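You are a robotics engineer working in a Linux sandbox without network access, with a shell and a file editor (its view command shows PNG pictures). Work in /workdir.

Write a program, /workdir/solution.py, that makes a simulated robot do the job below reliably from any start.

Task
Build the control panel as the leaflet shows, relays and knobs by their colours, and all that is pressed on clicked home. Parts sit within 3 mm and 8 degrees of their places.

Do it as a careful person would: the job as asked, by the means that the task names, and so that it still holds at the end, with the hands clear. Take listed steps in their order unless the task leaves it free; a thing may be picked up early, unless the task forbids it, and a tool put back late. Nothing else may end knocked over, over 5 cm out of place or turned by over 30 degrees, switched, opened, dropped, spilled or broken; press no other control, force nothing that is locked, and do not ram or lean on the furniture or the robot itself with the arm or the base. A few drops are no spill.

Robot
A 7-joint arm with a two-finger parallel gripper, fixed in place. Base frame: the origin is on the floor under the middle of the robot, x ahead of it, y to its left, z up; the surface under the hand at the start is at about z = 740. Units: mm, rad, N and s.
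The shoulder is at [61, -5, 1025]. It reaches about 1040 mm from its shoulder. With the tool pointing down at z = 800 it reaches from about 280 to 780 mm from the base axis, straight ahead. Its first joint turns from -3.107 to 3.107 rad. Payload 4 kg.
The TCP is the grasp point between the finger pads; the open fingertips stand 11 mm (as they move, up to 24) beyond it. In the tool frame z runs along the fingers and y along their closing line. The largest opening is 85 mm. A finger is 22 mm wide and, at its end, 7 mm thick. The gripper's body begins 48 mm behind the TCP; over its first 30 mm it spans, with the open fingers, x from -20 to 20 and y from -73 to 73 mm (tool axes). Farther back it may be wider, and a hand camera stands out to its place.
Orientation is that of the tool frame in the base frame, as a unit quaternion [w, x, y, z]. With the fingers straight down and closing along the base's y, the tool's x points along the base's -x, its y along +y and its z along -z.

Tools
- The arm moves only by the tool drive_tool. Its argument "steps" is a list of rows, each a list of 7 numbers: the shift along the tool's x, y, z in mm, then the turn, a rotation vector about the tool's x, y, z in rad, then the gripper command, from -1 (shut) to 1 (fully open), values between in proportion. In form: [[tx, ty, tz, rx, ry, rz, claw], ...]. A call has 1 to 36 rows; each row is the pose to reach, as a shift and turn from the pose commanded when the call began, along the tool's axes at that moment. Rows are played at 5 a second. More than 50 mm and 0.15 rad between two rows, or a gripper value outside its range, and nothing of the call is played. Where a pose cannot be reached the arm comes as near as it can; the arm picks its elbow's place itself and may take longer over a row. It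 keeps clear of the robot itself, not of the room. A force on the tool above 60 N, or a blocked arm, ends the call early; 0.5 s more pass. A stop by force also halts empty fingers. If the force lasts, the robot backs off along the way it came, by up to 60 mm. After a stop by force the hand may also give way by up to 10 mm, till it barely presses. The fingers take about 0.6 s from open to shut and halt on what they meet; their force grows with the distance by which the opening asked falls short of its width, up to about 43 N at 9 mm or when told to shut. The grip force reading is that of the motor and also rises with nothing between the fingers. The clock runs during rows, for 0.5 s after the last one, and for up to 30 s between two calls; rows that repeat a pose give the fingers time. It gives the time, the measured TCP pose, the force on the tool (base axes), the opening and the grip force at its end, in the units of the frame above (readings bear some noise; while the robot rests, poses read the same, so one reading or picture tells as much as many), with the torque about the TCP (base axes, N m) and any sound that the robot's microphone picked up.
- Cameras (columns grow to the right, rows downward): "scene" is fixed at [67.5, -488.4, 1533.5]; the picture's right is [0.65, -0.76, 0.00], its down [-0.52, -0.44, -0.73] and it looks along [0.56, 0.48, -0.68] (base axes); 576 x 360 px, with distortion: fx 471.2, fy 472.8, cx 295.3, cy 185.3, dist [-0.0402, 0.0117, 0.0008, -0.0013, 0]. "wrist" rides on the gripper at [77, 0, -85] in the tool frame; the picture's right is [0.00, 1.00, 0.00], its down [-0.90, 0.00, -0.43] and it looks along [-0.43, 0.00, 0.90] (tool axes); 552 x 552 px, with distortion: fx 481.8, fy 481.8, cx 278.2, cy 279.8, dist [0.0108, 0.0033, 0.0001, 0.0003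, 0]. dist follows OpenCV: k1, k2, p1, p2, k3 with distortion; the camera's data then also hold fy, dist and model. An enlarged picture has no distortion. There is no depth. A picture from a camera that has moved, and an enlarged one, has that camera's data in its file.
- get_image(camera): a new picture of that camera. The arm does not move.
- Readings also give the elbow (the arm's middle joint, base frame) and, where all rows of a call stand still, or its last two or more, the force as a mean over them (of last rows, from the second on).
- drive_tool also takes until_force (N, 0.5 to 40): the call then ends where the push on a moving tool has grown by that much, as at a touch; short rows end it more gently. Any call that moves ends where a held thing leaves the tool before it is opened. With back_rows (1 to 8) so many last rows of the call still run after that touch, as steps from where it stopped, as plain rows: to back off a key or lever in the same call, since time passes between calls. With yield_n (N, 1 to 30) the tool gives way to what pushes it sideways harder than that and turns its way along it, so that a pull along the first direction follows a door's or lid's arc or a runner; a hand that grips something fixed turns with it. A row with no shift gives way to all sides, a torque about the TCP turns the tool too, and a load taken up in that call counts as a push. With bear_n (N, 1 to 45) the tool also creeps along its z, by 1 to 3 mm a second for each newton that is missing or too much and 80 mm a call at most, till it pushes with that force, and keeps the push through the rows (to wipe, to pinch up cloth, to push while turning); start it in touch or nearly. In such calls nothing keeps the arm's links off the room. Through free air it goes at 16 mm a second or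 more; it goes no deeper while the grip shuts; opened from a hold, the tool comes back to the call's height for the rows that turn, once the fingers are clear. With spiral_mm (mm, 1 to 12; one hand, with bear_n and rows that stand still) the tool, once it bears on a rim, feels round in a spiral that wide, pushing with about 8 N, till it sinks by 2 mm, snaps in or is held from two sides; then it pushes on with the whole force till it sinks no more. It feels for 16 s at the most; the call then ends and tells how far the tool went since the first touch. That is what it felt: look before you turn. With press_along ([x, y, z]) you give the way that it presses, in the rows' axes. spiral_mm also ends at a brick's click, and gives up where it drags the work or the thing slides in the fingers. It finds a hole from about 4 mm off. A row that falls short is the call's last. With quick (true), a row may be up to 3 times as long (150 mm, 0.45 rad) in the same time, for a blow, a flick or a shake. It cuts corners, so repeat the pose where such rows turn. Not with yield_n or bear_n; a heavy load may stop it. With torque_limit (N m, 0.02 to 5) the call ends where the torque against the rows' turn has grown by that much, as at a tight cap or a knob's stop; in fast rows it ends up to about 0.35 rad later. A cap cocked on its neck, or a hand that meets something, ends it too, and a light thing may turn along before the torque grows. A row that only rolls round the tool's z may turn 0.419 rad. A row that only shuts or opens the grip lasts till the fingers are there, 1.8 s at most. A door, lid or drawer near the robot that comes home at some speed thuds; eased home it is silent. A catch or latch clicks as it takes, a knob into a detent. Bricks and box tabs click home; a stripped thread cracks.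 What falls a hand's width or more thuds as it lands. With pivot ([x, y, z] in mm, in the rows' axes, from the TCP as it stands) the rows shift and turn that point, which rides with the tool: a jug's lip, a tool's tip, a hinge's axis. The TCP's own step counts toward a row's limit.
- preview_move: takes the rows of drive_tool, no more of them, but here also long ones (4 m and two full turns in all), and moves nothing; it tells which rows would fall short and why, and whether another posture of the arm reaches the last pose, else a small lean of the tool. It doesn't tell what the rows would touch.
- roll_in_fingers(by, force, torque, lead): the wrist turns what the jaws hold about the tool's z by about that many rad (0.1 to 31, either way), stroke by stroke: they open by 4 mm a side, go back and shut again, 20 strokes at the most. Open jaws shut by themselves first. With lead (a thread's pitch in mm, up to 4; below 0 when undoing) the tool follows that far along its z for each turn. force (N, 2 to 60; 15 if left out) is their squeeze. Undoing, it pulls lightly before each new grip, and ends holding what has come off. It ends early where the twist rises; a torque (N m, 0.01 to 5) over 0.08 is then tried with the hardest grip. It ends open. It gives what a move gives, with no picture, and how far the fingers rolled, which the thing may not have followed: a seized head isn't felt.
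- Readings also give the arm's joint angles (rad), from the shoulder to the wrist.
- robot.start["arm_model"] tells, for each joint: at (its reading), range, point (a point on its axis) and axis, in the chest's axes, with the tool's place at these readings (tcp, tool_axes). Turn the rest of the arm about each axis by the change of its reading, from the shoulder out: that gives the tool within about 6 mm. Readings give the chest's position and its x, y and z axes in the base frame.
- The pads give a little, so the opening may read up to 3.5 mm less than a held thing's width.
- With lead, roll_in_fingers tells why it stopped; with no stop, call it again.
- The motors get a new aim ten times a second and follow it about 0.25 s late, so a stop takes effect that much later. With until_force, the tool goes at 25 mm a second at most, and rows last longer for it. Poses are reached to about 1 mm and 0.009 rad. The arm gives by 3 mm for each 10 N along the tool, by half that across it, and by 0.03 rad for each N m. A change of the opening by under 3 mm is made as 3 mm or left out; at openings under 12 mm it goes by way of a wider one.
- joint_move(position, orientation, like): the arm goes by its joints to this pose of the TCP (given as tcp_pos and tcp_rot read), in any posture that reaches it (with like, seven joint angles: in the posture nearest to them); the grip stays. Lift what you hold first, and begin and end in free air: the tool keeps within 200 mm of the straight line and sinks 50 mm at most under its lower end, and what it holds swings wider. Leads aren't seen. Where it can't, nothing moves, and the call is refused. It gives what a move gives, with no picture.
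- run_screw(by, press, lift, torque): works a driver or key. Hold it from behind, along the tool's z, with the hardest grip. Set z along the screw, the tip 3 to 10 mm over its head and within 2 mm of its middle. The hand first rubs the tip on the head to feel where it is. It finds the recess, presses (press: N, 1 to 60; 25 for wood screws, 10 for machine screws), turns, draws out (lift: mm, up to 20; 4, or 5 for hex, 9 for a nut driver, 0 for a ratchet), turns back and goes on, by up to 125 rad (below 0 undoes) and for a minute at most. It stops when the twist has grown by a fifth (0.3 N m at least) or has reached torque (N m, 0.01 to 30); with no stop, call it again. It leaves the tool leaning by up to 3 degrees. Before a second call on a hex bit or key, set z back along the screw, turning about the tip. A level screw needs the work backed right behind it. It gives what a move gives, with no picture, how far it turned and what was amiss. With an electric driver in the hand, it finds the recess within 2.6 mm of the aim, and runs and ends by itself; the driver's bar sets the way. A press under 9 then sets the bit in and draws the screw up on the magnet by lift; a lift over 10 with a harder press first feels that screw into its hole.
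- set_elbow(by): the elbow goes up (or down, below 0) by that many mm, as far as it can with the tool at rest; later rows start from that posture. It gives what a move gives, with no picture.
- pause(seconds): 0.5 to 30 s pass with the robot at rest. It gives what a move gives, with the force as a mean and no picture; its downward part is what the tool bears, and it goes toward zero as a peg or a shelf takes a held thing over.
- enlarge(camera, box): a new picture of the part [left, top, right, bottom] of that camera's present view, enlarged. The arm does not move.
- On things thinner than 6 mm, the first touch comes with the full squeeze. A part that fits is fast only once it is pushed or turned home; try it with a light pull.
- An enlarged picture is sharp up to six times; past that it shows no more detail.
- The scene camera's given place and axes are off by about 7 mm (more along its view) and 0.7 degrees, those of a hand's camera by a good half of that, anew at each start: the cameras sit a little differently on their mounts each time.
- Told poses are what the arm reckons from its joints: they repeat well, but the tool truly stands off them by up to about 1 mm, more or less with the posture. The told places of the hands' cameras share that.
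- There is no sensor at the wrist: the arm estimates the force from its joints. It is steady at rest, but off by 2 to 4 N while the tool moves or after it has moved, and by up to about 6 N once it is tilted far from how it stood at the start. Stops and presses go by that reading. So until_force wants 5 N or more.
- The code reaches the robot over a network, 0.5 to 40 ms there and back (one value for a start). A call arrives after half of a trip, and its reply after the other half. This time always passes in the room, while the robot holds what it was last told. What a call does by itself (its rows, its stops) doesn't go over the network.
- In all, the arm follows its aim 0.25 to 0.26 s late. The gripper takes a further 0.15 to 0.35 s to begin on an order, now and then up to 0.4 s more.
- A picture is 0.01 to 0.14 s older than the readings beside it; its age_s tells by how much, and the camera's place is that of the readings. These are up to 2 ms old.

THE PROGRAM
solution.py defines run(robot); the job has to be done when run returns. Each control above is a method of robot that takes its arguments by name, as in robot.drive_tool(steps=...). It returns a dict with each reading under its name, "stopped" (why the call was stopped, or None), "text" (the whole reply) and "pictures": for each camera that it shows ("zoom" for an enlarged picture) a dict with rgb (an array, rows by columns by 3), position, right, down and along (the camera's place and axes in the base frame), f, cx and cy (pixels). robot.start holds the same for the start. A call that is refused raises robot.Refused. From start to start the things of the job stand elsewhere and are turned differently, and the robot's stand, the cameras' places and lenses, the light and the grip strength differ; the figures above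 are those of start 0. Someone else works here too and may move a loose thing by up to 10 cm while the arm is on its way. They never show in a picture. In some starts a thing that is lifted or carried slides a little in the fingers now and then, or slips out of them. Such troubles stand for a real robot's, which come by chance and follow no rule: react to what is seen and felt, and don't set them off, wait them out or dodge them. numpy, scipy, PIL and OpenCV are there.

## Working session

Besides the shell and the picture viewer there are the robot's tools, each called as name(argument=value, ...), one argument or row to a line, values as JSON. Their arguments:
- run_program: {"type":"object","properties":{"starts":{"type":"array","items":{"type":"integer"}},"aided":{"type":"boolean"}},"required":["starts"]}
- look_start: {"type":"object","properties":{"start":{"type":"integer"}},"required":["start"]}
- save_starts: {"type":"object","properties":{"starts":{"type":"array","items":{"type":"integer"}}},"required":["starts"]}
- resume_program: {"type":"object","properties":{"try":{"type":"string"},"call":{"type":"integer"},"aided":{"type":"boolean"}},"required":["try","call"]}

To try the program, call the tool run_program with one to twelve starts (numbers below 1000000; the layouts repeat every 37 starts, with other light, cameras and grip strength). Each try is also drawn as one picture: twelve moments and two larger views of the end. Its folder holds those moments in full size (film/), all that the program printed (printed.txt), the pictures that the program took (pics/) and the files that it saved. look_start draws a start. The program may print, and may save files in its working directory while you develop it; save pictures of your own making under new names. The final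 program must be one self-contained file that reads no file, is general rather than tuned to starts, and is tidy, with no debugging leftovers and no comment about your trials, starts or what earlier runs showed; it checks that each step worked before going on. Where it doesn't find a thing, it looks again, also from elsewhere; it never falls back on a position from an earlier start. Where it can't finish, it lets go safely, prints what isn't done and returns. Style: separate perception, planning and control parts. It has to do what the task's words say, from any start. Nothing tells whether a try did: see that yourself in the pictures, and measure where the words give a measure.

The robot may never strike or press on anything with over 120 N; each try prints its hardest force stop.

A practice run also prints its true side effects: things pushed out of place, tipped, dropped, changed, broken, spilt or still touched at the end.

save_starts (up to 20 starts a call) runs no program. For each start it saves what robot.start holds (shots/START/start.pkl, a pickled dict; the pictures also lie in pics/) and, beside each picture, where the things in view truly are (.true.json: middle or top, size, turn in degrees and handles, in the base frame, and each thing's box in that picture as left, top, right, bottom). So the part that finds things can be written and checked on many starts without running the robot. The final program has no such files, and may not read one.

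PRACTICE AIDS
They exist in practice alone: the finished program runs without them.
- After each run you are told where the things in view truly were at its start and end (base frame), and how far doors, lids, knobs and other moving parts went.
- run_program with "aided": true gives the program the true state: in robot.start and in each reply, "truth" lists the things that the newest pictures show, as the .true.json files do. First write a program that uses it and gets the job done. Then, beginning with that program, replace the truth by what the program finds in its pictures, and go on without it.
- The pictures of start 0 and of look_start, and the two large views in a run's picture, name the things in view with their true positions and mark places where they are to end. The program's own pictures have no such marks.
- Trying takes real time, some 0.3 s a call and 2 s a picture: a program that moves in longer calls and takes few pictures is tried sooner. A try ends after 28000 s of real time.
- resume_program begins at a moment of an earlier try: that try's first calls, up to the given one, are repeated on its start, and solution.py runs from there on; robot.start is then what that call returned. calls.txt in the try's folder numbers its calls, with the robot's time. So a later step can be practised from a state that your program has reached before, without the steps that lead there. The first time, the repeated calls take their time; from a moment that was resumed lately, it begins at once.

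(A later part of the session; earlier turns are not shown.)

View /workdir/view/m.png

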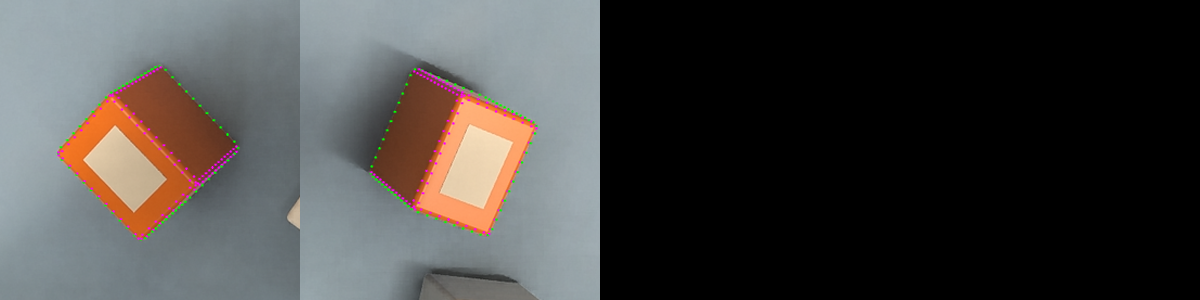

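```bash
cd /workdir && cat build.sh && wc -l src/* dev/*.py && cat src/a_geometry.py src/b_catalogue.py
```

```text
#!/bin/sh
cd /workdir; cat src/[a-y]_*.py > solution.py
[ "$1" = final ] || cat dev/debug.py >> solution.py
[ -n "$2" ] && cat "$2" >> solution.py
python -m py_compile solution.py && wc -l solution.py
   240 src/a_geometry.py
   120 src/b_catalogue.py
   167 src/c_vision.py
    76 src/d_scene.py
   238 src/e_parts.py
    72 src/m_kinematics.py
   215 src/n_planner.py
    74 src/r_arm.py
   152 src/s_scout.py
   174 src/t_builder.py
   110 dev/base.py
    42 dev/cal_first.py
    74 dev/debug.py
    56 dev/lib.py
    17 dev/mont.py
    23 dev/t_plan.py
    19 dev/t_survey.py
    53 dev/vis.py
  1922 total
"""Builds the control panel that the leaflet shows.

The file has five parts: geometry, the catalogue of the kit, perception, planning and control.
Lengths are in mm, angles in rad and forces in N. A pose is a 4 x 4 matrix.
"""
import itertools
import re
from dataclasses import dataclass

import cv2
import numpy as np
from scipy.optimize import least_squares
from scipy.spatial import ConvexHull, cKDTree
from scipy.spatial.transform import Rotation

# ======================================================================================
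# Geometry
# ======================================================================================

X, Y, Z = np.eye(3)
CORNERS = np.array(list(itertools.product((-1.0, 1.0), repeat=3)))
FLIP = np.diag([1.0, -1.0, -1.0, 1.0])
inv = np.linalg.inv
norm = np.linalg.norm


class Trouble(Exception):
    """A step did not go as it should."""


class Missing(Exception):
    """A part is nowhere to be seen."""


def unit(v):
    return v / norm(v, axis=-1, keepdims=True)


def turn(vector):
    """The rotation matrix of a rotation vector."""
    return Rotation.from_rotvec(vector).as_matrix()


def turn_of(matrix):
    """The rotation vector of a rotation matrix or of a pose."""
    return Rotation.from_matrix(matrix[..., :3, :3]).as_rotvec()


def swing(a, b):
    """The shortest rotation that takes the direction a to the direction b."""
    axis = np.cross(a + 1e-9 * np.array([1, 2, 3]), b)
    return turn(unit(axis) * np.arctan2(norm(axis), a @ b))


def pose(rotation=np.eye(3), at=(0, 0, 0)):
    rotation, at = np.asarray(rotation), np.asarray(at, float)
    result = np.zeros(np.broadcast_shapes(rotation.shape[:-2], at.shape[:-1]) + (4, 4))
    result[..., :3, :3], result[..., :3, 3], result[..., 3, 3] = rotation, at, 1
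    return result


def twist(six):
    """The pose of a shift followed by a rotation vector."""
    return pose(turn(six[3:]), six[:3])


def shifted(frame, by):
    return pose(at=by) @ frame


def apply(frame, points):
    return np.asarray(points, float) @ frame[:3, :3].T + frame[:3, 3]


def between(start, end, shift=45.0, angle=0.135):
    """Evenly spaced poses on the straight way from one pose to another, without the first."""
    way, rotation = end[:3, 3] - start[:3, 3], turn_of(end @ inv(start))
    count = int(max(norm(way) / shift, norm(rotation) / angle)) + 1
    shares = np.arange(1, count + 1)[:, None] / count
    return pose(turn(shares * rotation) @ start[:3, :3], start[:3, 3] + shares * way)


def heading(angle):
    return np.stack([np.cos(angle), np.sin(angle), np.zeros_like(angle)], -1)


def angles(count, span=2 * np.pi):
    return np.arange(count) * span / count


def grid(xs, ys, zs=(0.0,)):
    return np.stack(np.meshgrid(xs, ys, zs, indexing="ij"), -1).reshape(-1, 3).astype(float)


class Boxes:
    """A set of oriented boxes."""

    def __init__(self, frames=(), halves=()):
        self.frames = np.array(frames, float).reshape(-1, 4, 4)
        self.halves = np.array(halves, float).reshape(-1, 3)

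    @classmethod
    def spanning(cls, *spans):
        """Upright boxes, each given as (x0, x1, y0, y1, z0, z1)."""
        spans = np.array(spans, float).reshape(-1, 3, 2)
        return cls(pose(at=spans.mean(2)), abs(spans[..., 1] - spans[..., 0]) / 2)

    def __add__(self, other):
        return Boxes(np.concatenate([self.frames, other.frames]), np.concatenate([self.halves, other.halves]))

    def __getitem__(self, which):
        return Boxes(self.frames[which], self.halves[which])

    def moved(self, frame):
        return Boxes(frame @ self.frames, self.halves)

    def grown(self, by):
        return Boxes(self.frames, self.halves + by)

    def near(self, point, distance):
        local = ((point - self.frames[:, :3, 3])[:, None] @ self.frames[:, :3, :3])[:, 0]
        return self[norm(np.maximum(abs(local) - self.halves, 0), axis=1) < distance]

    def corners(self):
        return (CORNERS * self.halves[:, None]) @ self.frames[:, :3, :3].swapaxes(1, 2) + self.frames[:, None, :3, 3]

    def clearance(self, frames, others, enough=25.0):
        """For each of the frames and each box moved by it: its gap to the others, up to `enough`."""
        mine = frames[:, None] @ self.frames
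        gaps = np.full(mine.shape[:2], float(enough))
        radii = norm(self.halves, axis=1)
        for frame, half in zip(others.frames, others.halves):
            middles = (mine[..., :3, 3] - frame[:3, 3]) @ frame[:3, :3]
            near = np.nonzero(norm(np.maximum(abs(middles) - half, 0), axis=-1) - radii < gaps)
            if len(near[0]):
                axes = mine[near][:, :3, :3].swapaxes(1, 2) @ frame[:3, :3]
                gaps[near] = np.minimum(gaps[near], separation(middles[near], axes, self.halves[near[1]], half))
        return gaps

    def hide(self, points, eye):
        """Which of the points the boxes hide from the eye."""
        hidden = np.zeros(len(points), bool)
        for frame, half in zip(self.frames, self.halves[..., None]):
            start = frame[:3, :3].T @ (eye - frame[:3, 3])[:, None]
            along = frame[:3, :3].T @ (points - eye).T + 1e-9
            a, b = (half - start) / along, (-half - start) / along
            hidden |= np.minimum(a, b).max(0).clip(0) < np.maximum(a, b).min(0).clip(None, 1)
        return hidden


def separation(middles, axes, halves, half):
    """The gap between oriented boxes and an upright box at the origin, by separating axes."""
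    own = np.broadcast_to(np.eye(3), axes.shape)
    crossed = np.cross(axes[:, :, None], own[:, None]).reshape(-1, 9, 3)
    tests = unit(np.concatenate([own, axes, crossed], 1) + 1e-9)
    reach = (abs(tests @ axes.swapaxes(1, 2)) * halves[:, None]).sum(2) + abs(tests) @ half
    return (abs((tests * middles[:, None]).sum(2)) - reach).max(1)


class Solid:
    """A union of convex pieces, with sample points along its edges."""

    def __init__(self, *pieces, spacing=1.6):
        self.vertices = np.vstack(pieces)
        self.faces, samples = [], []
        for vertices in pieces:
            hull = ConvexHull(vertices)
            self.faces.append(np.unique(hull.equations.round(5), axis=0))
            for face, k in np.ndindex(hull.neighbors.shape):
                other = hull.neighbors[face, k]
                first, second = hull.equations[[face, other], :3]
                if other > face and first @ second < 0.9995:
                    a, b = vertices[np.delete(hull.simplices[face], k)]
                    count = round(norm(b - a) / spacing + 0.05)
                    samples += [(a + (b - a) * (i + 0.5) / count, unit(b - a), first, second) for i in range(count)]
        self.points, self.tangents, self.first, self.second = np.array(samples).swapaxes(0, 1)
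        self.outward = unit(self.first + self.second)
        self.sharp = (self.first * self.second).sum(1) < 0.95

    @classmethod
    def block(cls, half, bevel):
        return cls(np.vstack([CORNERS * (np.array(half) - bevel * (1 - axis)) for axis in np.eye(3)]), spacing=2.0)

    @classmethod
    def turned(cls, *profiles):
        """A solid of revolution; each convex piece is a list of (radius, height)."""
        return cls(*[np.vstack([r * heading(angles(28)) + z * Z for r, z in profile]) for profile in profiles])

    def crossings(self, points, eye):
        """Whether the sight line through each point meets the solid before it, and anywhere."""
        before, anywhere = np.zeros((2, len(points)), bool)
        for faces in self.faces:
            slope = (eye - points) @ faces[:, :3].T + 1e-9
            at = -(points @ faces[:, :3].T + faces[:, 3]) / slope
            enter, leave = np.where(slope < 0, at, -np.inf).max(1), np.where(slope > 0, at, np.inf).min(1)
            anywhere |= enter < leave
            before |= (enter < leave) & (leave > 0)
        return before, anywhere

    def edges(self, eye):
        """The edge points that the eye sees: places, tangents, outward normals, and which are outline."""
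        sight = eye - self.points
        first, second = (self.first * sight).sum(1) > 0, (self.second * sight).sum(1) > 0
        seen = np.flatnonzero((first != second) | (first & self.sharp))
        outline = (first != second)[seen]
        if len(self.faces) > 1:
            hidden, backed = self.crossings(self.points[seen] + 0.1 * self.outward[seen], eye)
            seen, outline = seen[~hidden], (outline & ~backed)[~hidden]
        return self.points[seen], self.tangents[seen], self.outward[seen], outline


class Marks:
    """Edges of level faces that stand out in one mix of the colour channels."""

    def __init__(self, mix, *loops, far_only=False):
        self.mix, self.far_only = np.array(mix, np.float32), far_only
        self.points, self.outward = np.concatenate(loops, 1)
        self.tangents = np.cross(Z, self.outward)

    def edges(self, eye):
        facing = (self.outward * unit(eye - self.points)).sum(1)
        seen = facing < (0.03 if self.far_only else 1)
        return self.points[seen], self.tangents[seen], self.outward[seen], np.ones(seen.sum(), bool)


def circle(x, y, z, radius, side=1, count=24):
    """Points and normals of a level circle; `side` is -1 round a hole."""
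    normals = heading(angles(count))
    return np.array([radius * normals + [x, y, z], side * normals])


def rectangle(x, y, z, half_x, half_y, side=1, corner=2.5, spacing=3.0):
    """Points and normals of a level rectangle without its corners; `side` is -1 round a hole."""
    samples = []
    for normal, out, along, half in ((X, half_x, Y, half_y), (Y, half_y, X, half_x)):
        for sign, s in itertools.product((1, -1), np.linspace(corner - half, half - corner, int(2 * half / spacing))):
            samples.append((sign * out * normal + s * along + [x, y, z], side * sign * normal))
    return np.array(samples).swapaxes(0, 1)



# ======================================================================================
# Catalogue of the kit
# A part's frame lies in its middle, with its axes as they are once it is fitted.
# The board is fixed on the mat; its frame lies under its middle, with x toward the leaflet.
# ======================================================================================

# Each colour, with the table's grey as 1: matt, in glare, and the deepest shade that counts.
COLOURS = {
    "orange": ((1.45, 0.75, 0.25), (1.65, 1.15, 0.85), 0.4),
    "yellow": ((1.5, 1.25, 0.3), (1.7, 1.5, 0.95), 0.3),
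    "blue": ((0.32, 0.58, 1.07), (0.83, 0.95, 1.32), 0.3),
    "white": ((1.5, 1.47, 1.44), (1.65, 1.68, 1.68), 0.7),
    "teal": ((0.27, 0.8, 0.83), (0.65, 1.0, 1.02), 0.3),
    "purple": ((0.62, 0.38, 0.88), (0.95, 0.75, 1.12), 0.3),
    "red": ((1.1, 0.22, 0.2), (1.25, 0.5, 0.48), 0.3),
    "brown": ((0.7, 0.47, 0.32), (0.95, 0.76, 0.66), 0.4),
    "black": ((0.27, 0.28, 0.3), (0.62, 0.6, 0.6), 0.2),
    "cream": ((1.45, 1.38, 1.18), (1.6, 1.54, 1.38), 0.45),
    "coral": ((1.5, 0.68, 0.52), (1.65, 1.1, 1.0), 0.6),
    "wood": ((0.85, 0.66, 0.46), (1.0, 0.9, 0.8), 0.4),
    "mat": ((0.84, 0.99, 1.15), (0.92, 1.05, 1.2), 0.45),
    "table": ((1.0, 1.0, 1.0), (1.08, 1.08, 1.06), 0.65),
}


@dataclass(frozen=True, eq=False)
class Kind:
    name: str
    colour: str
    model: object
    half: np.ndarray            # half the extent of what the fingers take
    body: Boxes
    round: bool = True
    hold: tuple = None          # the heights between which the pads bear on it, if not all of it
    sunk: float = 0.0           # how deep it stands in its socket
    entry: float = 8.0          # how far above its seat it first meets the socket or stud
    drop: float = 0.0           # from how high it may be let go of, where it is too short for the fingers
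    clicks: bool = True
    reversible: bool = False    # whether it fits either way up
    badge: tuple = None         # what tells its ends apart: on which end (1 or -1), and its half size


def posts(places, half_x, half_y, top, foot=0):
    return Boxes.spanning(*[(x - half_x, x + half_x, y - half_y, y + half_y, foot, top) for x, y in places])


def block_kind(name, colour, half, **details):
    return Kind(name, colour, Solid.block(half, 0.8), np.array(half, float), Boxes(np.eye(4), half), False, **details)


def round_kind(name, colour, *profiles, **details):
    radius, height = abs(np.vstack(profiles)).max(0)
    body = Boxes(pose(turn(np.outer(angles(3, np.pi), Z))), [(0.97 * radius, 0.45 * radius, height)] * 3)
    return Kind(name, colour, Solid.turned(*profiles), np.array([radius, radius, height]), body, **details)


RELAYS = [block_kind(f"{colour} relay", colour, (12, 9, 13.5), sunk=7, entry=6, badge=(1, 7.2, 5.4))
          for colour in ("blue", "orange", "white", "yellow")]
KNOBS = [round_kind(f"{colour} knob", colour, [(11.7, -9), (11.6, 7.6), (10, 9)], entry=11, badge=(-1, 3.3, 3.3), drop=2)
         for colour in ("purple", "teal", "white")]
FUSE = round_kind("fuse carrier", "brown", [(5.8, -13.5), (7, -12.3), (7, 0.6)], [(8.3, 0.4), (8.3, 12.5), (7.4, 13.4)],
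                  hold=(0.5, 12.5), sunk=12, entry=12)
TIMER = block_kind("timer module", "black", (12, 25, 18), sunk=12, badge=(1, 1.5, 14))
PILLAR = round_kind("spacer pillar", "cream", [(7.5, -16.9), (7.5, 16.9)], sunk=10, entry=47,
                    clicks=False, reversible=True)
CAP = round_kind("retaining cap", "black", [(8, -7.5), (8, 5.5), (5.6, 7.5)], hold=(-7.5, 5.5), entry=10,
                 badge=(-1, 3.3, 3.3), drop=2)
LAMP = round_kind("lamp lens", "red", [(4.5, -10), (6, -8.5), (6, -2.3)], [(7.5, -2.5), (7.5, 6.6), (5.4, 9.7)],
                  hold=(-2.5, 6.6), sunk=7, entry=7)

# The faceplate's frame lies in the middle of its handle.
STUD_HOLES = [(x, y) for x in (48, -48) for y in (96, -96)]
SHAFT_HOLES = [(-42, y) for y in (55, 0, -55)]  # from left to right
LAMP_RING = (-2, -98)
FACEPLATE = Kind("faceplate", "coral",
                 Marks((1, -0.5, -0.5), rectangle(0, 0, -8, 62, 110, corner=10, spacing=4),
                       rectangle(40, 42, -8, 13.4, 26.5, side=-1),
                       *[circle(*at, -8, 3.25, side=-1, count=10) for at in STUD_HOLES],
                       *[circle(*at, -8, 4.05, side=-1, count=10) for at in SHAFT_HOLES], far_only=True),
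                 np.array([4.0, 24, 8]),
                 posts([(0, 0)], 62, 110, -8, -11) + posts([LAMP_RING], 8, 8, -1, -8) + posts([(0, 0)], 4, 24, 8, -8),
                 round=False, entry=15, clicks=False)
SMALL_KINDS = [*RELAYS, FUSE, TIMER, PILLAR, CAP, *KNOBS, LAMP]

PLATE_SEAT = pose(at=(-2, 0, 63))
STUDS, SHAFTS = (np.array(holes) + PLATE_SEAT[:2, 3] for holes in (STUD_HOLES, SHAFT_HOLES))
RELAY_SOCKETS = [(-6, y) for y in (66, 22, -22, -66)]  # from left to right
FUSE_HOLDERS = [(40, -28), (40, -64)]
TIMER_FRAME = (38, 42)
BOARD = Marks((0.6, 0.1, 0.3),
              rectangle(0.9, 0, 12.9, 62, 113, side=-1, corner=6, spacing=5),
              *[rectangle(*at, 26, 15.6, 12.6) for at in RELAY_SOCKETS],
              *[rectangle(*at, 26, 13.55, 10.55, side=-1) for at in RELAY_SOCKETS],
              *[circle(*at, 26.8, 8.1) for at in SHAFTS])
BOARD_SLABS = posts([(0, 0)], 63, 113, 14) + posts([(0, 0)], 57, 107, 18)
BOARD_FITTINGS = (posts(STUDS, 3, 3, 65) + posts(SHAFTS, 3, 3, 67) + posts(SHAFTS, 7.5, 7.5, 27)
                  + posts(RELAY_SOCKETS, 15.6, 12.6, 26) + posts(FUSE_HOLDERS, 9.5, 9.5, 30)
                  + posts([TIMER_FRAME], 15.5, 28.5, 26))
MAT_HEIGHT = 750.0  # roughly; the pictures tell it exactly
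MAT = Boxes.spanning((-195, 132, -398, 398, -10, 0))
TABLE = Boxes.spanning((-235, 400, -470, 470, -60, -10))
NEXT_TABLE = Boxes.spanning((-500, 400, -1200, -470, -60, -10))
KEEP_OUT = Boxes.spanning((350, 600, -1200, 1200, -10, 900), (-500, 400, -1200, -680, -10, 320))

# The leaflet's frame lies in the middle of the sheet, with x up the page and y to the left.
SHEET = Marks((0.3, 0.5, 0.2), rectangle(0, 0, 0, 150, 210, spacing=8), rectangle(-105, -126.2, 0, 34.5, 60.2, side=-1))
SHEET_BODY = Boxes.spanning((-152, 152, -212, 212, -30, 0))
SHEET_STANCE = pose(turn(-np.pi / 3 * Y), (240, 0, 125.5))  # how it leans behind the board, and about where
DRAWN_RELAYS = [(80, 73, 0), (76, 59, 0), (72, 44.5, 0), (67.5, 30, 0)]
DRAWN_KNOBS = [(-10, -127.5, 0), (-14.5, -146, 0), (-19, -164, 0)]


def steps(relays, knobs):
    """The leaflet's steps in their order: each part's kind, and its seat in the board's frame."""
    rows = [(relays, RELAY_SOCKETS, 34), ([FUSE] * 2, FUSE_HOLDERS, 31.5), ([TIMER], [TIMER_FRAME], 36),
            ([PILLAR] * 4, STUDS, 35), ([FACEPLATE], [PLATE_SEAT[:2, 3]], PLATE_SEAT[2, 3]), ([CAP] * 4, STUDS, 62.7),
            (knobs, SHAFTS, 64.5), ([LAMP], [LAMP_RING + PLATE_SEAT[:2, 3]], 65)]
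    return [(kind, pose(at=(*at, height))) for kinds, places, height in rows for kind, at in zip(kinds, places)]
```

```bash
cd /workdir && cat src/c_vision.py src/d_scene.py
```

```text
# ======================================================================================
# Perception: pictures and model fitting
# ======================================================================================

class View:
    """An undistorted picture and the pose of its camera."""

    def __init__(self, picture, mount=np.eye(4), screens=Boxes()):
        self.focal = picture["f"]
        self.matrix = np.array([[self.focal, 0, picture["cx"]], [0, picture.get("fy", self.focal), picture["cy"]], Z])
        self.rgb = picture["rgb"]
        self.size = np.array(self.rgb.shape[1::-1])
        if picture.get("dist") is not None:
            maps = cv2.initUndistortRectifyMap(
                self.matrix, np.array(picture["dist"]), None, self.matrix, self.rgb.shape[1::-1], cv2.CV_32FC1)
            self.rgb = cv2.remap(self.rgb, *maps, cv2.INTER_CUBIC, borderMode=cv2.BORDER_REPLICATE)
        self.smooth = cv2.GaussianBlur(self.rgb.astype(np.float32), (0, 0), 0.8)
        axes = np.array([picture["right"], picture["down"], picture["along"]]).T
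        self.told = pose(turn(turn_of(axes)), picture["position"])
        self.frame = self.told @ mount
        self.screens = screens

    @property
    def eye(self):
        return self.frame[:3, 3]

    def project(self, points):
        local = (points - self.eye) @ self.frame[:3, :3] @ self.matrix.T
        return local[..., :2] / local[..., 2:].clip(1e-3)

    def rays(self, pixels):
        return unit(np.insert(np.asarray(pixels, float), 2, 1, -1) @ (self.frame[:3, :3] @ inv(self.matrix)).T)

    def on_level(self, pixels, height):
        rays = self.rays(pixels)
        return self.eye + rays * (height - self.eye[2]) / rays[..., 2:].clip(None, -1e-3)

    def pixel_size(self, point):
        return abs((point - self.eye) @ self.frame[:3, 2]) / self.focal

    def frames(self, points, border=3):
        pixels = self.project(points)
        return ((pixels >= border) & (pixels < self.size - border - 1)).all(-1)

    def shows(self, points):
        return self.frames(points) & ~self.screens.hide(points, self.eye)

    def sample(self, points, image=None):
        """The picture's values where the points appear."""
        image = self.smooth if image is None else image
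        pixels = self.project(points).astype(np.float32)
        if not pixels.size:
            return np.zeros(points.shape[:-1] + image.shape[2:], np.float32)
        values = cv2.remap(image, pixels.reshape(len(pixels), -1, 2), None, cv2.INTER_LINEAR,
                           borderMode=cv2.BORDER_REPLICATE)
        return values.reshape(points.shape[:-1] + image.shape[2:])

    def cover(self, boxes):
        """The mask of the pixels that the boxes cover."""
        columns, rows = (np.arange(1.5, size, 4) for size in self.size)
        mask = boxes.hide(self.eye + 3000 * self.rays(grid(columns, rows)[:, :2]), self.eye)
        return cv2.resize(mask.reshape(len(columns), -1).T.astype(np.float32), tuple(self.size)) > 0.5

    def edges_of(self, model, frame):
        """The model's edge points in view, their outward normals across the sight line, and which are outline."""
        points, tangents, outward, outline = model.edges(apply(inv(frame), self.eye))
        points = apply(frame, points)
        across = unit(np.cross(tangents @ frame[:3, :3].T, self.eye - points))
        across *= np.where((across * (outward @ frame[:3, :3].T)).sum(1) < 0, -1, 1)[:, None]
        seen = self.shows(points)
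        return points[seen], across[seen], outline[seen]

    def find_edges(self, points, across, reach, mix=None):
        """Looks for an edge within reach of each point; gives its distance and its strength."""
        pixel = self.pixel_size(points.mean(0))
        step = max(pixel / 2, reach / 20)
        offsets = np.arange(-int(reach / step) - 3, int(reach / step) + 4) * step
        along = unit(np.cross(across, self.eye - points)) * max(pixel, 0.5)
        lines = points[:, None] + offsets[:, None] * across[:, None]
        left, middle, right = (self.sample(lines + k * along[:, None]) for k in (-1, 0, 1))
        profiles = (left + middle + right) / 3
        slopes, askew = (norm(change, axis=2) / np.sqrt(3) if mix is None else change @ mix for change in (
            (profiles[:, :-2] - profiles[:, 2:]) * pixel / (2 * step), (left - right)[:, 2:-2] * pixel / max(2 * pixel, 1)))
        before, here, after = slopes[:, :-2], slopes[:, 1:-1], slopes[:, 2:]
        offsets = offsets[2:-2]
        peaks = np.where((here >= before) & (here >= after), here - 1.5 * abs(askew), 0)
        best = np.arange(len(points)), (np.sqrt(peaks.clip(0)) / (1 + (offsets / reach) ** 2)).argmax(1)
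        bend = np.minimum(before[best] - 2 * here[best] + after[best], -1e-6)
        return offsets[best[1]] + step * (0.5 * (before[best] - after[best]) / bend).clip(-1, 1), peaks[best].clip(0)


FAINT_EDGE = 1.2  # grey levels per pixel
LOOSELY = np.diag([0.1, 0.1, 0.1, 2.0, 2.0, 2.0])


def fit(model, frame, views, reaches, stiffness=LOOSELY):
    """Draws a model onto the edges in the views; `stiffness` ties its shift and turn to the first guess."""
    total = np.zeros(6)
    for reach in reaches:
        slopes, offsets, weights = [], [], []
        for view in views:
            points, across, outline = view.edges_of(model, frame)
            if len(points):
                pixel = view.pixel_size(frame[:3, 3])
                offset, strength = view.find_edges(points, across, max(reach, 1.5 * pixel), getattr(model, "mix", None))
                slopes.append(np.hstack([across, np.cross(points - frame[:3, 3], across)]))
                offsets.append(offset)
                weights.append((strength / FAINT_EDGE - 0.5).clip(0, 2) * np.where(outline, 1, 0.3) / (0.2 + pixel))
        if not slopes:
            break
        slopes, offsets, weights = np.vstack(slopes), np.concatenate(offsets), np.concatenate(weights)
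        change, tie = np.zeros(6), stiffness.T @ stiffness
        for scale in (1.0, 0.5, 0.3, 0.25):
            weighted = slopes.T * weights / (1 + ((offsets - slopes @ change) / (scale * reach)) ** 2)
            change = np.linalg.solve(weighted @ slopes + tie, weighted @ offsets - tie @ total)
        total += change
        frame = pose(turn(change[3:]) @ frame[:3, :3], frame[:3, 3] + change[:3])
    return frame


def edge_support(model, frame, views):
    """The share of the model's edges that the views confirm, allowing for a slight shift of each view."""
    confirmed = count = 0.0
    for view in views:
        points, across, outline = view.edges_of(model, frame)
        if len(points):
            tolerance = 0.25 + 0.6 * view.pixel_size(frame[:3, 3])
            offset, strength = view.find_edges(points, across, 3 * tolerance, getattr(model, "mix", None))
            weight = np.where(outline, 1, 0.3)
            pull = across.T * outline * (strength > FAINT_EDGE) * (abs(offset) < 2.5 * tolerance)
            offset = offset - across @ np.linalg.solve(pull @ across + 3 * np.eye(3), pull @ offset).clip(-0.6, 0.6)
            close = np.exp(-0.5 * (offset / np.where(outline, tolerance, 1.6 * tolerance)) ** 4)
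            confirmed += (weight * close * (strength / FAINT_EDGE - 0.3).clip(0, 1)).sum()
            count += weight.sum()
    return confirmed / max(count, 10)


def gradients(image, blur):
    image = cv2.GaussianBlur(image, (0, 0), max(blur, 0.5))
    return cv2.Sobel(image, cv2.CV_32F, 1, 0, scale=1 / 8), cv2.Sobel(image, cv2.CV_32F, 0, 1, scale=1 / 8)


def evidence(view, near, region, spread):
    """Four channels for `scan`: the lie of the picture's edges, and the way out of a region (0 to 1)."""
    pixel = view.pixel_size(near)
    gx, gy = gradients(view.smooth, 0.25 / pixel)
    lie = np.dstack([(gx * gx - gy * gy).mean(2), 2 * (gx * gy).mean(2)])
    lie /= norm(lie, axis=2, keepdims=True) + (1.5 * FAINT_EDGE) ** 2
    lie = cv2.GaussianBlur(lie, (0, 0), 0.7 * spread / pixel)
    out = np.dstack(gradients(region.astype(np.float32), spread / pixel)) * np.float32(-2.5 * spread / pixel)
    return np.dstack([lie, out / (norm(out, axis=2, keepdims=True) + 0.5)])


def scan(model, frame, shifts, views, evidences):
    """Tries the model at all shifts from a pose; gives the best score and its pose."""
    scores, count = np.zeros(len(shifts)), 0.0
    for view, channels in zip(views, evidences):
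        points, across, outline = view.edges_of(model, frame)
        if len(points):
            c, s = unit(view.project(points + 0.1 * across) - view.project(points)).T
            weight = np.where(outline, 1, 0.3)
            wanted = np.stack([(c * c - s * s) * weight, 2 * c * s * weight, c * outline, s * outline], -1)
            scores += np.einsum("psc,pc->s", view.sample(points[:, None] + shifts, channels), wanted)
            count += weight.sum()
    return scores.max() / max(count, 10), shifted(frame, shifts[scores.argmax()])



# ======================================================================================
# Perception: the board, the hand camera's mount and the leaflet
# ======================================================================================

FIRMLY = np.diag([0.1, 0.1, 0.1, 20.0, 20.0, 20.0])
ON_FLOOR = np.diag([0.1, 0.1, 100.0, 2000.0, 2000.0, 2.0])
LEVEL = np.diag([0.1, 0.1, 1e3, 1e5, 1e5, 20.0])


def largest_patch(mask):
    """The pixels of a mask's largest connected patch, as a mask."""
    closed = cv2.morphologyEx(mask.astype(np.uint8), cv2.MORPH_CLOSE, np.ones((7, 7)))
    count, labels, stats, _ = cv2.connectedComponentsWithStats(closed)
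    return labels == (1 + stats[1:, cv2.CC_STAT_AREA].argmax() if count > 1 else 1)


def oblong(points):
    """The pose of the level rectangle round the points, with y along its length and x away from the robot."""
    corners = cv2.boxPoints(cv2.minAreaRect(points[:, :2].astype(np.float32)))
    short = min(np.diff(corners, axis=0), key=norm)
    return pose(turn(np.arctan(short[1] / (short[0] + 1e-9)) * Z), (*corners.mean(0), points[0, 2]))


def green_oblong(view, height):
    """The board's rough pose from its green, or None."""
    red, green, blue = view.smooth.transpose(2, 0, 1)
    pixels = np.argwhere(largest_patch((green > 1.3 * red) & (green > 1.25 * blue)))[:, ::-1]
    return oblong(view.on_level(pixels, height)) @ pose(at=-18 * Z) if len(pixels) > 300 else None


def yawed(frame, by):
    return [pose(turn(angle * Z) @ frame[:3, :3], frame[:3, 3]) for angle in by]


def find_marks(marks, guesses, view, radius, depth):
    """Finds a flat thing near one of the guessed poses; gives its pose and its edge support."""
    region = view.smooth @ marks.mix / 100
    middle = guesses[0][:3, 3]
    ways = np.array([X, Y, unit(view.eye - middle)])
    for step, count in ((2.5 + radius / 60, 4), (1.0, 3)):
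        side, deep = np.arange(-radius, radius + 0.1, step), np.arange(-depth, depth + 0.1, 3 * step)
        channels = [evidence(view, middle, region, 0.8 * step)]
        found = [scan(marks, guess, grid(side, side, [d]) @ ways, [view], channels) for guess in guesses for d in deep]
        guesses = [frame for _, frame in sorted(found, key=lambda hit: -hit[0])[:count]]
        radius, depth = 3, 3
    fitted = [fit(marks, guess, [view], (4, 3, 2, 1.5, 1, 0.7, 0.7), FIRMLY) for guess in guesses]
    support = [edge_support(marks, frame, [view]) for frame in fitted]
    return fitted[int(np.argmax(support))], max(support)


def solve_mount(views, boards):
    """From the board's pose as each view shows it: the camera's offset on its mount, the board's pose, the misfit."""
    rims = pose(at=25 * Z)
    seen = [inv(view.frame) @ board @ rims for view, board in zip(views, boards)]

    def board_at(x):
        return pose(turn(x[9] * Z), x[6:9])

    def misfit(x):
        errors = [inv(board_at(x) @ rims) @ view.told @ twist(x[:6]) @ s for view, s in zip(views, seen)]
        return np.concatenate([[*e[:3, 3] / 0.3, *turn_of(e) / 0.0015] for e in errors] + [x[:3] / 10])

    found = least_squares(misfit, [*np.zeros(6), *boards[0][:3, 3], turn_of(boards[0])[2]], loss="soft_l1", x_scale="jac")
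    return twist(found.x[:6]), board_at(found.x), found.fun.std()


def read_colours(view, points, kinds):
    """The kinds in the order in which their colours are drawn at the points, or None if that is not clear."""
    drawn = np.median(view.sample(points), 1) / np.percentile(view.smooth, 85, axis=(0, 1))
    known = np.array([np.average(COLOURS[kind.colour][:2], axis=0, weights=(3, 1)) for kind in kinds])
    unlike = norm(unit(drawn)[:, None] - unit(known), axis=2)
    orders = sorted((unlike[range(len(kinds)), order].sum(), order) for order in itertools.permutations(range(len(kinds))))
    (best, order), (second, _) = orders[:2]
    return [kinds[k] for k in order] if best < 0.2 * len(kinds) and second - best > 0.1 else None
```

```bash
cd /workdir && cat src/e_parts.py
```

```text
# ======================================================================================
# Perception: the loose parts
# ======================================================================================

@dataclass(eq=False)
class Thing:
    kind: Kind
    frame: np.ndarray
    score: float = 1.0
    handled: int = 0

    @property
    def at(self):
        return self.frame[:3, 3]

    @property
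    def body(self):
        return self.kind.body.moved(self.frame)

    def overlaps(self, other):
        return self.kind.body.clearance(self.frame[None], other.body).min() < -4


class Bench:
    """What is known of the work place."""

    def __init__(self, board):
        self.board = board
        self.loose, self.fitted = [], []
        self.leaflet = self.plate_rest = Boxes()

    def plates(self):
        return [thing for thing in self.loose + self.fitted if thing.kind is FACEPLATE]

    def floors(self):
        """The flat tops on which a part may lie."""
        return sum((plate.body[:1] for plate in self.plates()), (NEXT_TABLE + TABLE + MAT + BOARD_SLABS).moved(self.board))

    def level(self, points):
        """The height of the floor under each point."""
        floors = self.floors()
        local = (points - floors.frames[:, None, :3, 3]) * [1, 1, 0] @ floors.frames[:, :3, :3]
        tops = floors.frames[:, 2, 3] + floors.halves[:, 2]
        return np.where((abs(local) <= floors.halves[:, None])[..., :2].all(2), tops[:, None], tops.min()).max(0)

    def ground(self, middle, half):
        """A grid of points on the floors round a place."""
        xs, ys = (np.arange(-h, h + 0.1, 3) for h in half)
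        points = grid(xs, ys) @ self.board[:3, :3].T + middle
        points[:, 2] = self.level(points)
        return points.reshape(len(xs), len(ys), 3)

    def obstacles(self, but=()):
        fixed = (KEEP_OUT + NEXT_TABLE + TABLE + MAT + BOARD_SLABS + BOARD_FITTINGS).moved(self.board)
        return sum((thing.body for thing in self.loose + self.fitted if thing not in but),
                   fixed + self.leaflet + self.plate_rest)


def likeness_table(matt, glare, darkest):
    """How like a colour each cell of a 64 x 64 x 64 cube of balanced pixel values is."""
    shades, shares = np.meshgrid(np.linspace(darkest, 1.15, 40), np.linspace(0, 1, 12))
    samples = shades.reshape(-1, 1) * (matt + shares.reshape(-1, 1) * np.subtract(glare, matt))
    cells = grid(*[(np.arange(64) + 0.5) / 32] * 3)
    distance, nearest = cKDTree(samples).query(cells, distance_upper_bound=0.5)
    spread = np.append(0.02 + 0.025 * samples.mean(1) + 0.08 * np.ptp(samples, axis=1), 1)[nearest]
    return np.exp(-0.5 * (distance / spread) ** 2).astype(np.float32)


LIKENESS = {name: likeness_table(*colour) for name, colour in COLOURS.items()}


class BenchView(View):
    """A view of the bench, balanced by the colours of the mat and the table."""

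    def __init__(self, picture, mount, screens, bench, white):
        super().__init__(picture, mount, screens)
        self.open = ~self.cover(screens.grown(2) + bench.leaflet.grown(3))
        work = sum((plate.body[:1] for plate in bench.plates()), posts([(0, 0)], 63, 113, 22).moved(bench.board))
        self.plain = self.open & self.cover(TABLE.moved(bench.board)) & ~self.cover(work.grown(2))
        on_mat = self.cover(Boxes(shifted(MAT.frames[0], 5 * Z), MAT.halves - [2, 2, 4.9]).moved(bench.board))
        on_table = ~self.cover(MAT.grown(2).moved(bench.board))
        ground = (self.smooth / np.where(on_mat[..., None], np.float32(COLOURS["mat"][0]), 1))[self.plain][::11]
        ground = ground[ground[:, 0] < 1.4 * ground[:, 1]]
        self.white = np.median(ground, 0) if len(ground) > 4000 else white
        self.cells = (self.smooth * (32 / self.white)).clip(0, 63).astype(np.int32) @ np.int32([4096, 64, 1])
        mat, table, wood = (LIKENESS[name][self.cells] for name in ("mat", "table", "wood"))
        self.foreign = self.open * (1 - np.maximum.reduce([mat * ~on_table, table * ~on_mat, wood * ~(on_mat | on_table)]))
        self.channels = {}

    def tint(self, colour):
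        """For each pixel, from 0 to 1: it has that colour and not that of the ground."""
        return LIKENESS[colour][self.cells] * self.foreign

    def evidence(self, colour, near):
        if colour not in self.channels:
            self.channels = {colour: evidence(self, near, self.tint(colour), 1.3)}
        return self.channels[colour]


def sightings(colour, views, ground, everywhere):
    """The places above a grid of ground points where the views show a patch of the colour, best first."""
    points = ground + np.array([9, 18, 30])[:, None, None, None] * Z
    total, count = np.zeros((2, *points.shape[:3]))
    for view in views:
        counted = (view.open if everywhere else view.plain).astype(np.float32)
        size = 3.5 / view.pixel_size(view.on_level(view.size / 2, ground[0, 0, 2]))
        maps = cv2.GaussianBlur(np.dstack([view.tint(colour) * counted, counted]), (0, 0), size)
        seen = view.sample(np.concatenate(points), maps).reshape(*total.shape, 2) * view.frames(points)[..., None]
        total, count = total + seen[..., 0], count + seen[..., 1]
    strength = cv2.GaussianBlur((total / count.clip(0.7)).max(0), (0, 0), 1)
    peaks = (strength > 0.2) & (strength == cv2.dilate(strength, np.ones((7, 7))))
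    return ground[peaks][np.argsort(-strength[peaks])]


def stances(kind):
    """The rotations in which a part rests on a flat top."""
    if kind.round:
        return [np.eye(3), turn(np.pi * X), *turn(np.outer(angles(20), Z)) @ turn(np.pi / 2 * Y)]
    return [turn(a * Z) @ turn(np.pi / 2 * axis) for axis in (X, Y, Z) for a in angles(12, np.pi)]


def any_stances(kind):
    """Rotations in all directions, for a part that leans on something."""
    k = np.arange(130 if kind.round else 65) + 0.5
    rise = 1 - k / 65
    axes = heading(2.39996 * k) * np.sqrt(1 - rise ** 2)[:, None] + np.outer(rise, Z)
    return [swing(Z, axis) @ turn(a * Z) for axis in axes for a in angles(1 if kind.round else 9, np.pi)]


def rest_height(kind, rotation):
    """How far the part's middle lies above its lowest point."""
    corners = kind.model.vertices if kind.round else kind.body.corners()
    return -(corners @ rotation[2, :3]).min()


def colour_share(kind, frame, views):
    """How much of a part's outline has its colour, as a share of what is enough."""
    points = apply(frame, grid(*[np.linspace(-0.7, 0.7, 4)] * 2, np.linspace(-0.9, 0.9, 5)) * kind.half)
    shares = [view.sample(points[view.shows(points)], view.tint(kind.colour)) for view in views]
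    return min(1.0, sum(share.sum() for share in shares) / max(20, sum(map(len, shares))) / 0.3)


def rated(kind, frame, views):
    return Thing(kind, frame, edge_support(kind.model, frame, views) * colour_share(kind, frame, views))


def locate(kind, near, views, bench, radius, leaning=False):
    """The best fit of a kind of part near a place, or None where no view shows that place."""
    views = sorted((view for view in views if view.shows(near[None] + 10 * Z)[0]), key=lambda view: view.pixel_size(near))[:3]
    if not views:
        return None
    evidences = [view.evidence(kind.colour, near) for view in views]
    side = np.arange(-radius, radius + 0.1, 3 if leaning else 2)
    shifts = grid(side, side, (0, 3, 6, 9) if leaning else (0,))
    shifts[:, 2] += bench.level(near + shifts)
    hits = [scan(kind.model, pose(rotation, (*near[:2], rest_height(kind, rotation))), shifts, views, evidences)
            for rotation in (any_stances(kind) if leaning else stances(kind))]
    hits.sort(key=lambda hit: -hit[0])
    frames = [fit(kind.model, frame, views, (2.5, 1.5, 1, 0.7), LOOSELY if leaning else ON_FLOOR)
              for _, frame in hits[:8 if leaning else 4]]
    return max((rated(kind, frame, views) for frame in frames), key=lambda thing: thing.score)


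def find_parts(kinds, views, bench, ground, everywhere=False):
    """The parts of these kinds that the views show on a grid of ground points, best first."""
    found, kept = [], []
    for colour in sorted({kind.colour for kind in kinds}):
        for place in sightings(colour, views, ground, everywhere)[:14]:
            found += [locate(kind, place, views, bench, kind.half.max() * 0.8 + 2) for kind in kinds if kind.colour == colour]
    for thing in sorted(filter(None, found), key=lambda thing: -thing.score - 0.005 * thing.kind.half.max()):
        if thing.score > 0.5 and not any(thing.overlaps(other) for other in kept + bench.fitted):
            kept.append(thing)
    return kept


def badge_vote(kind, frame, view):
    """Above 0 where the view shows the part's badge in its place, below 0 where it shows that end to be plain."""
    end, half_x, half_y = kind.badge
    points, outward = (circle(0, 0, end * kind.half[2], half_x) if kind.round
                       else rectangle(0, 0, end * kind.half[2], half_x, half_y, corner=1, spacing=0.7))
    seen = view.shows(apply(frame, points))
    facing = end * frame[:3, 2] @ unit(view.eye - apply(frame, points.mean(0)))
    if facing < 0.15 or seen.mean() < 0.5:
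        return 0.0
    inside, outside = (np.log(view.sample(apply(frame, points[seen] + k * outward[seen])) + 20) for k in (-1.3, 1.3))
    return facing * min(abs((inside - outside).mean(0)).max() / 0.04 - 1, 2)


def measure(kind, near, views, bench, radius=8.0):
    """Fits a part in close views from several sides, lying flat or leaning, and tells its ends apart."""
    best = locate(kind, near, views, bench, radius)
    if best is None or colour_share(kind, best.frame, views) < 0.5:
        return None
    others = [rated(kind, fit(kind.model, best.frame, views, (3, 2.5, 2, 1.5, 1, 0.7)), views)]
    if max(best.score, others[0].score) < 0.8:
        others.append(locate(kind, best.at, views, bench, 6, leaning=True))
    other = max(filter(None, others), key=lambda thing: thing.score)
    best, stiffness = (other, LOOSELY) if other.score > best.score + 0.07 else (best, ON_FLOOR)
    flipped = rated(kind, fit(kind.model, best.frame @ FLIP, views, (2, 1, 0.7), stiffness), views)
    return max(best, flipped, key=lambda thing: thing.score + (
        0.15 * sum(badge_vote(kind, thing.frame, view) for view in views) if kind.badge else 0))


def find_faceplate(views, bench, ground):
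    """The faceplate, where the views show it on a grid of ground points, or None."""
    points = ground * [1, 1, 0] + (bench.board[2, 3] + 10) * Z
    seen = [view.frames(points) * view.sample(points, view.open.astype(np.float32)) for view in views]
    coral = sum(share * view.sample(points, view.tint("coral")) for share, view in zip(seen, views))
    patch = points[largest_patch(coral > 0.3 * sum(seen).clip(1))]
    if len(patch) < 1000:
        return None
    guess = oblong(patch) @ pose(at=8 * Z)
    outline = apply(guess, FACEPLATE.model.points)
    clearest = max(views, key=lambda view: view.shows(outline).mean() - 0.1 * view.pixel_size(guess[:3, 3]))
    frame, _ = find_marks(FACEPLATE.model, yawed(guess, (0, np.pi)), clearest, 14, 9)
    frame = fit(FACEPLATE.model, frame, views, (3, 2, 1, 0.7), FIRMLY)
    return Thing(FACEPLATE, frame, edge_support(FACEPLATE.model, frame, views))


def follow_up(thing, view):
    """A resting part as one more view shows it; a flat view tells nothing of its distance."""
    sight = unit(view.eye - thing.at)
    stiffness = np.vstack([LEVEL if thing.kind is FACEPLATE else ON_FLOOR, [*sight * 100 * (sight[2] < 0.6), 0, 0, 0]])
    frame = fit(thing.kind.model, thing.frame, [view], (2.5, 1.5, 1, 0.7), stiffness)
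    return Thing(thing.kind, frame, edge_support(thing.kind.model, frame, [view]))


def in_fingers(thing, tool, view):
    """A held part as the view shows it: it can only slide or turn between the pads."""
    closing = tool[:3, 1]
    stiffness = np.zeros((7, 6))
    stiffness[:3, :3] = 0.5 * np.eye(3) + 10 * np.outer(closing, closing)
    stiffness[3:6, 3:] = 5000 * np.eye(3) - 4950 * np.outer(closing, closing)
    stiffness[6, :3] = 8 * unit(view.eye - thing.at)
    frame = fit(thing.kind.model, thing.frame, [view], (2, 1.5, 1, 0.7), stiffness)
    return Thing(thing.kind, frame, edge_support(thing.kind.model, frame, [view]))
```

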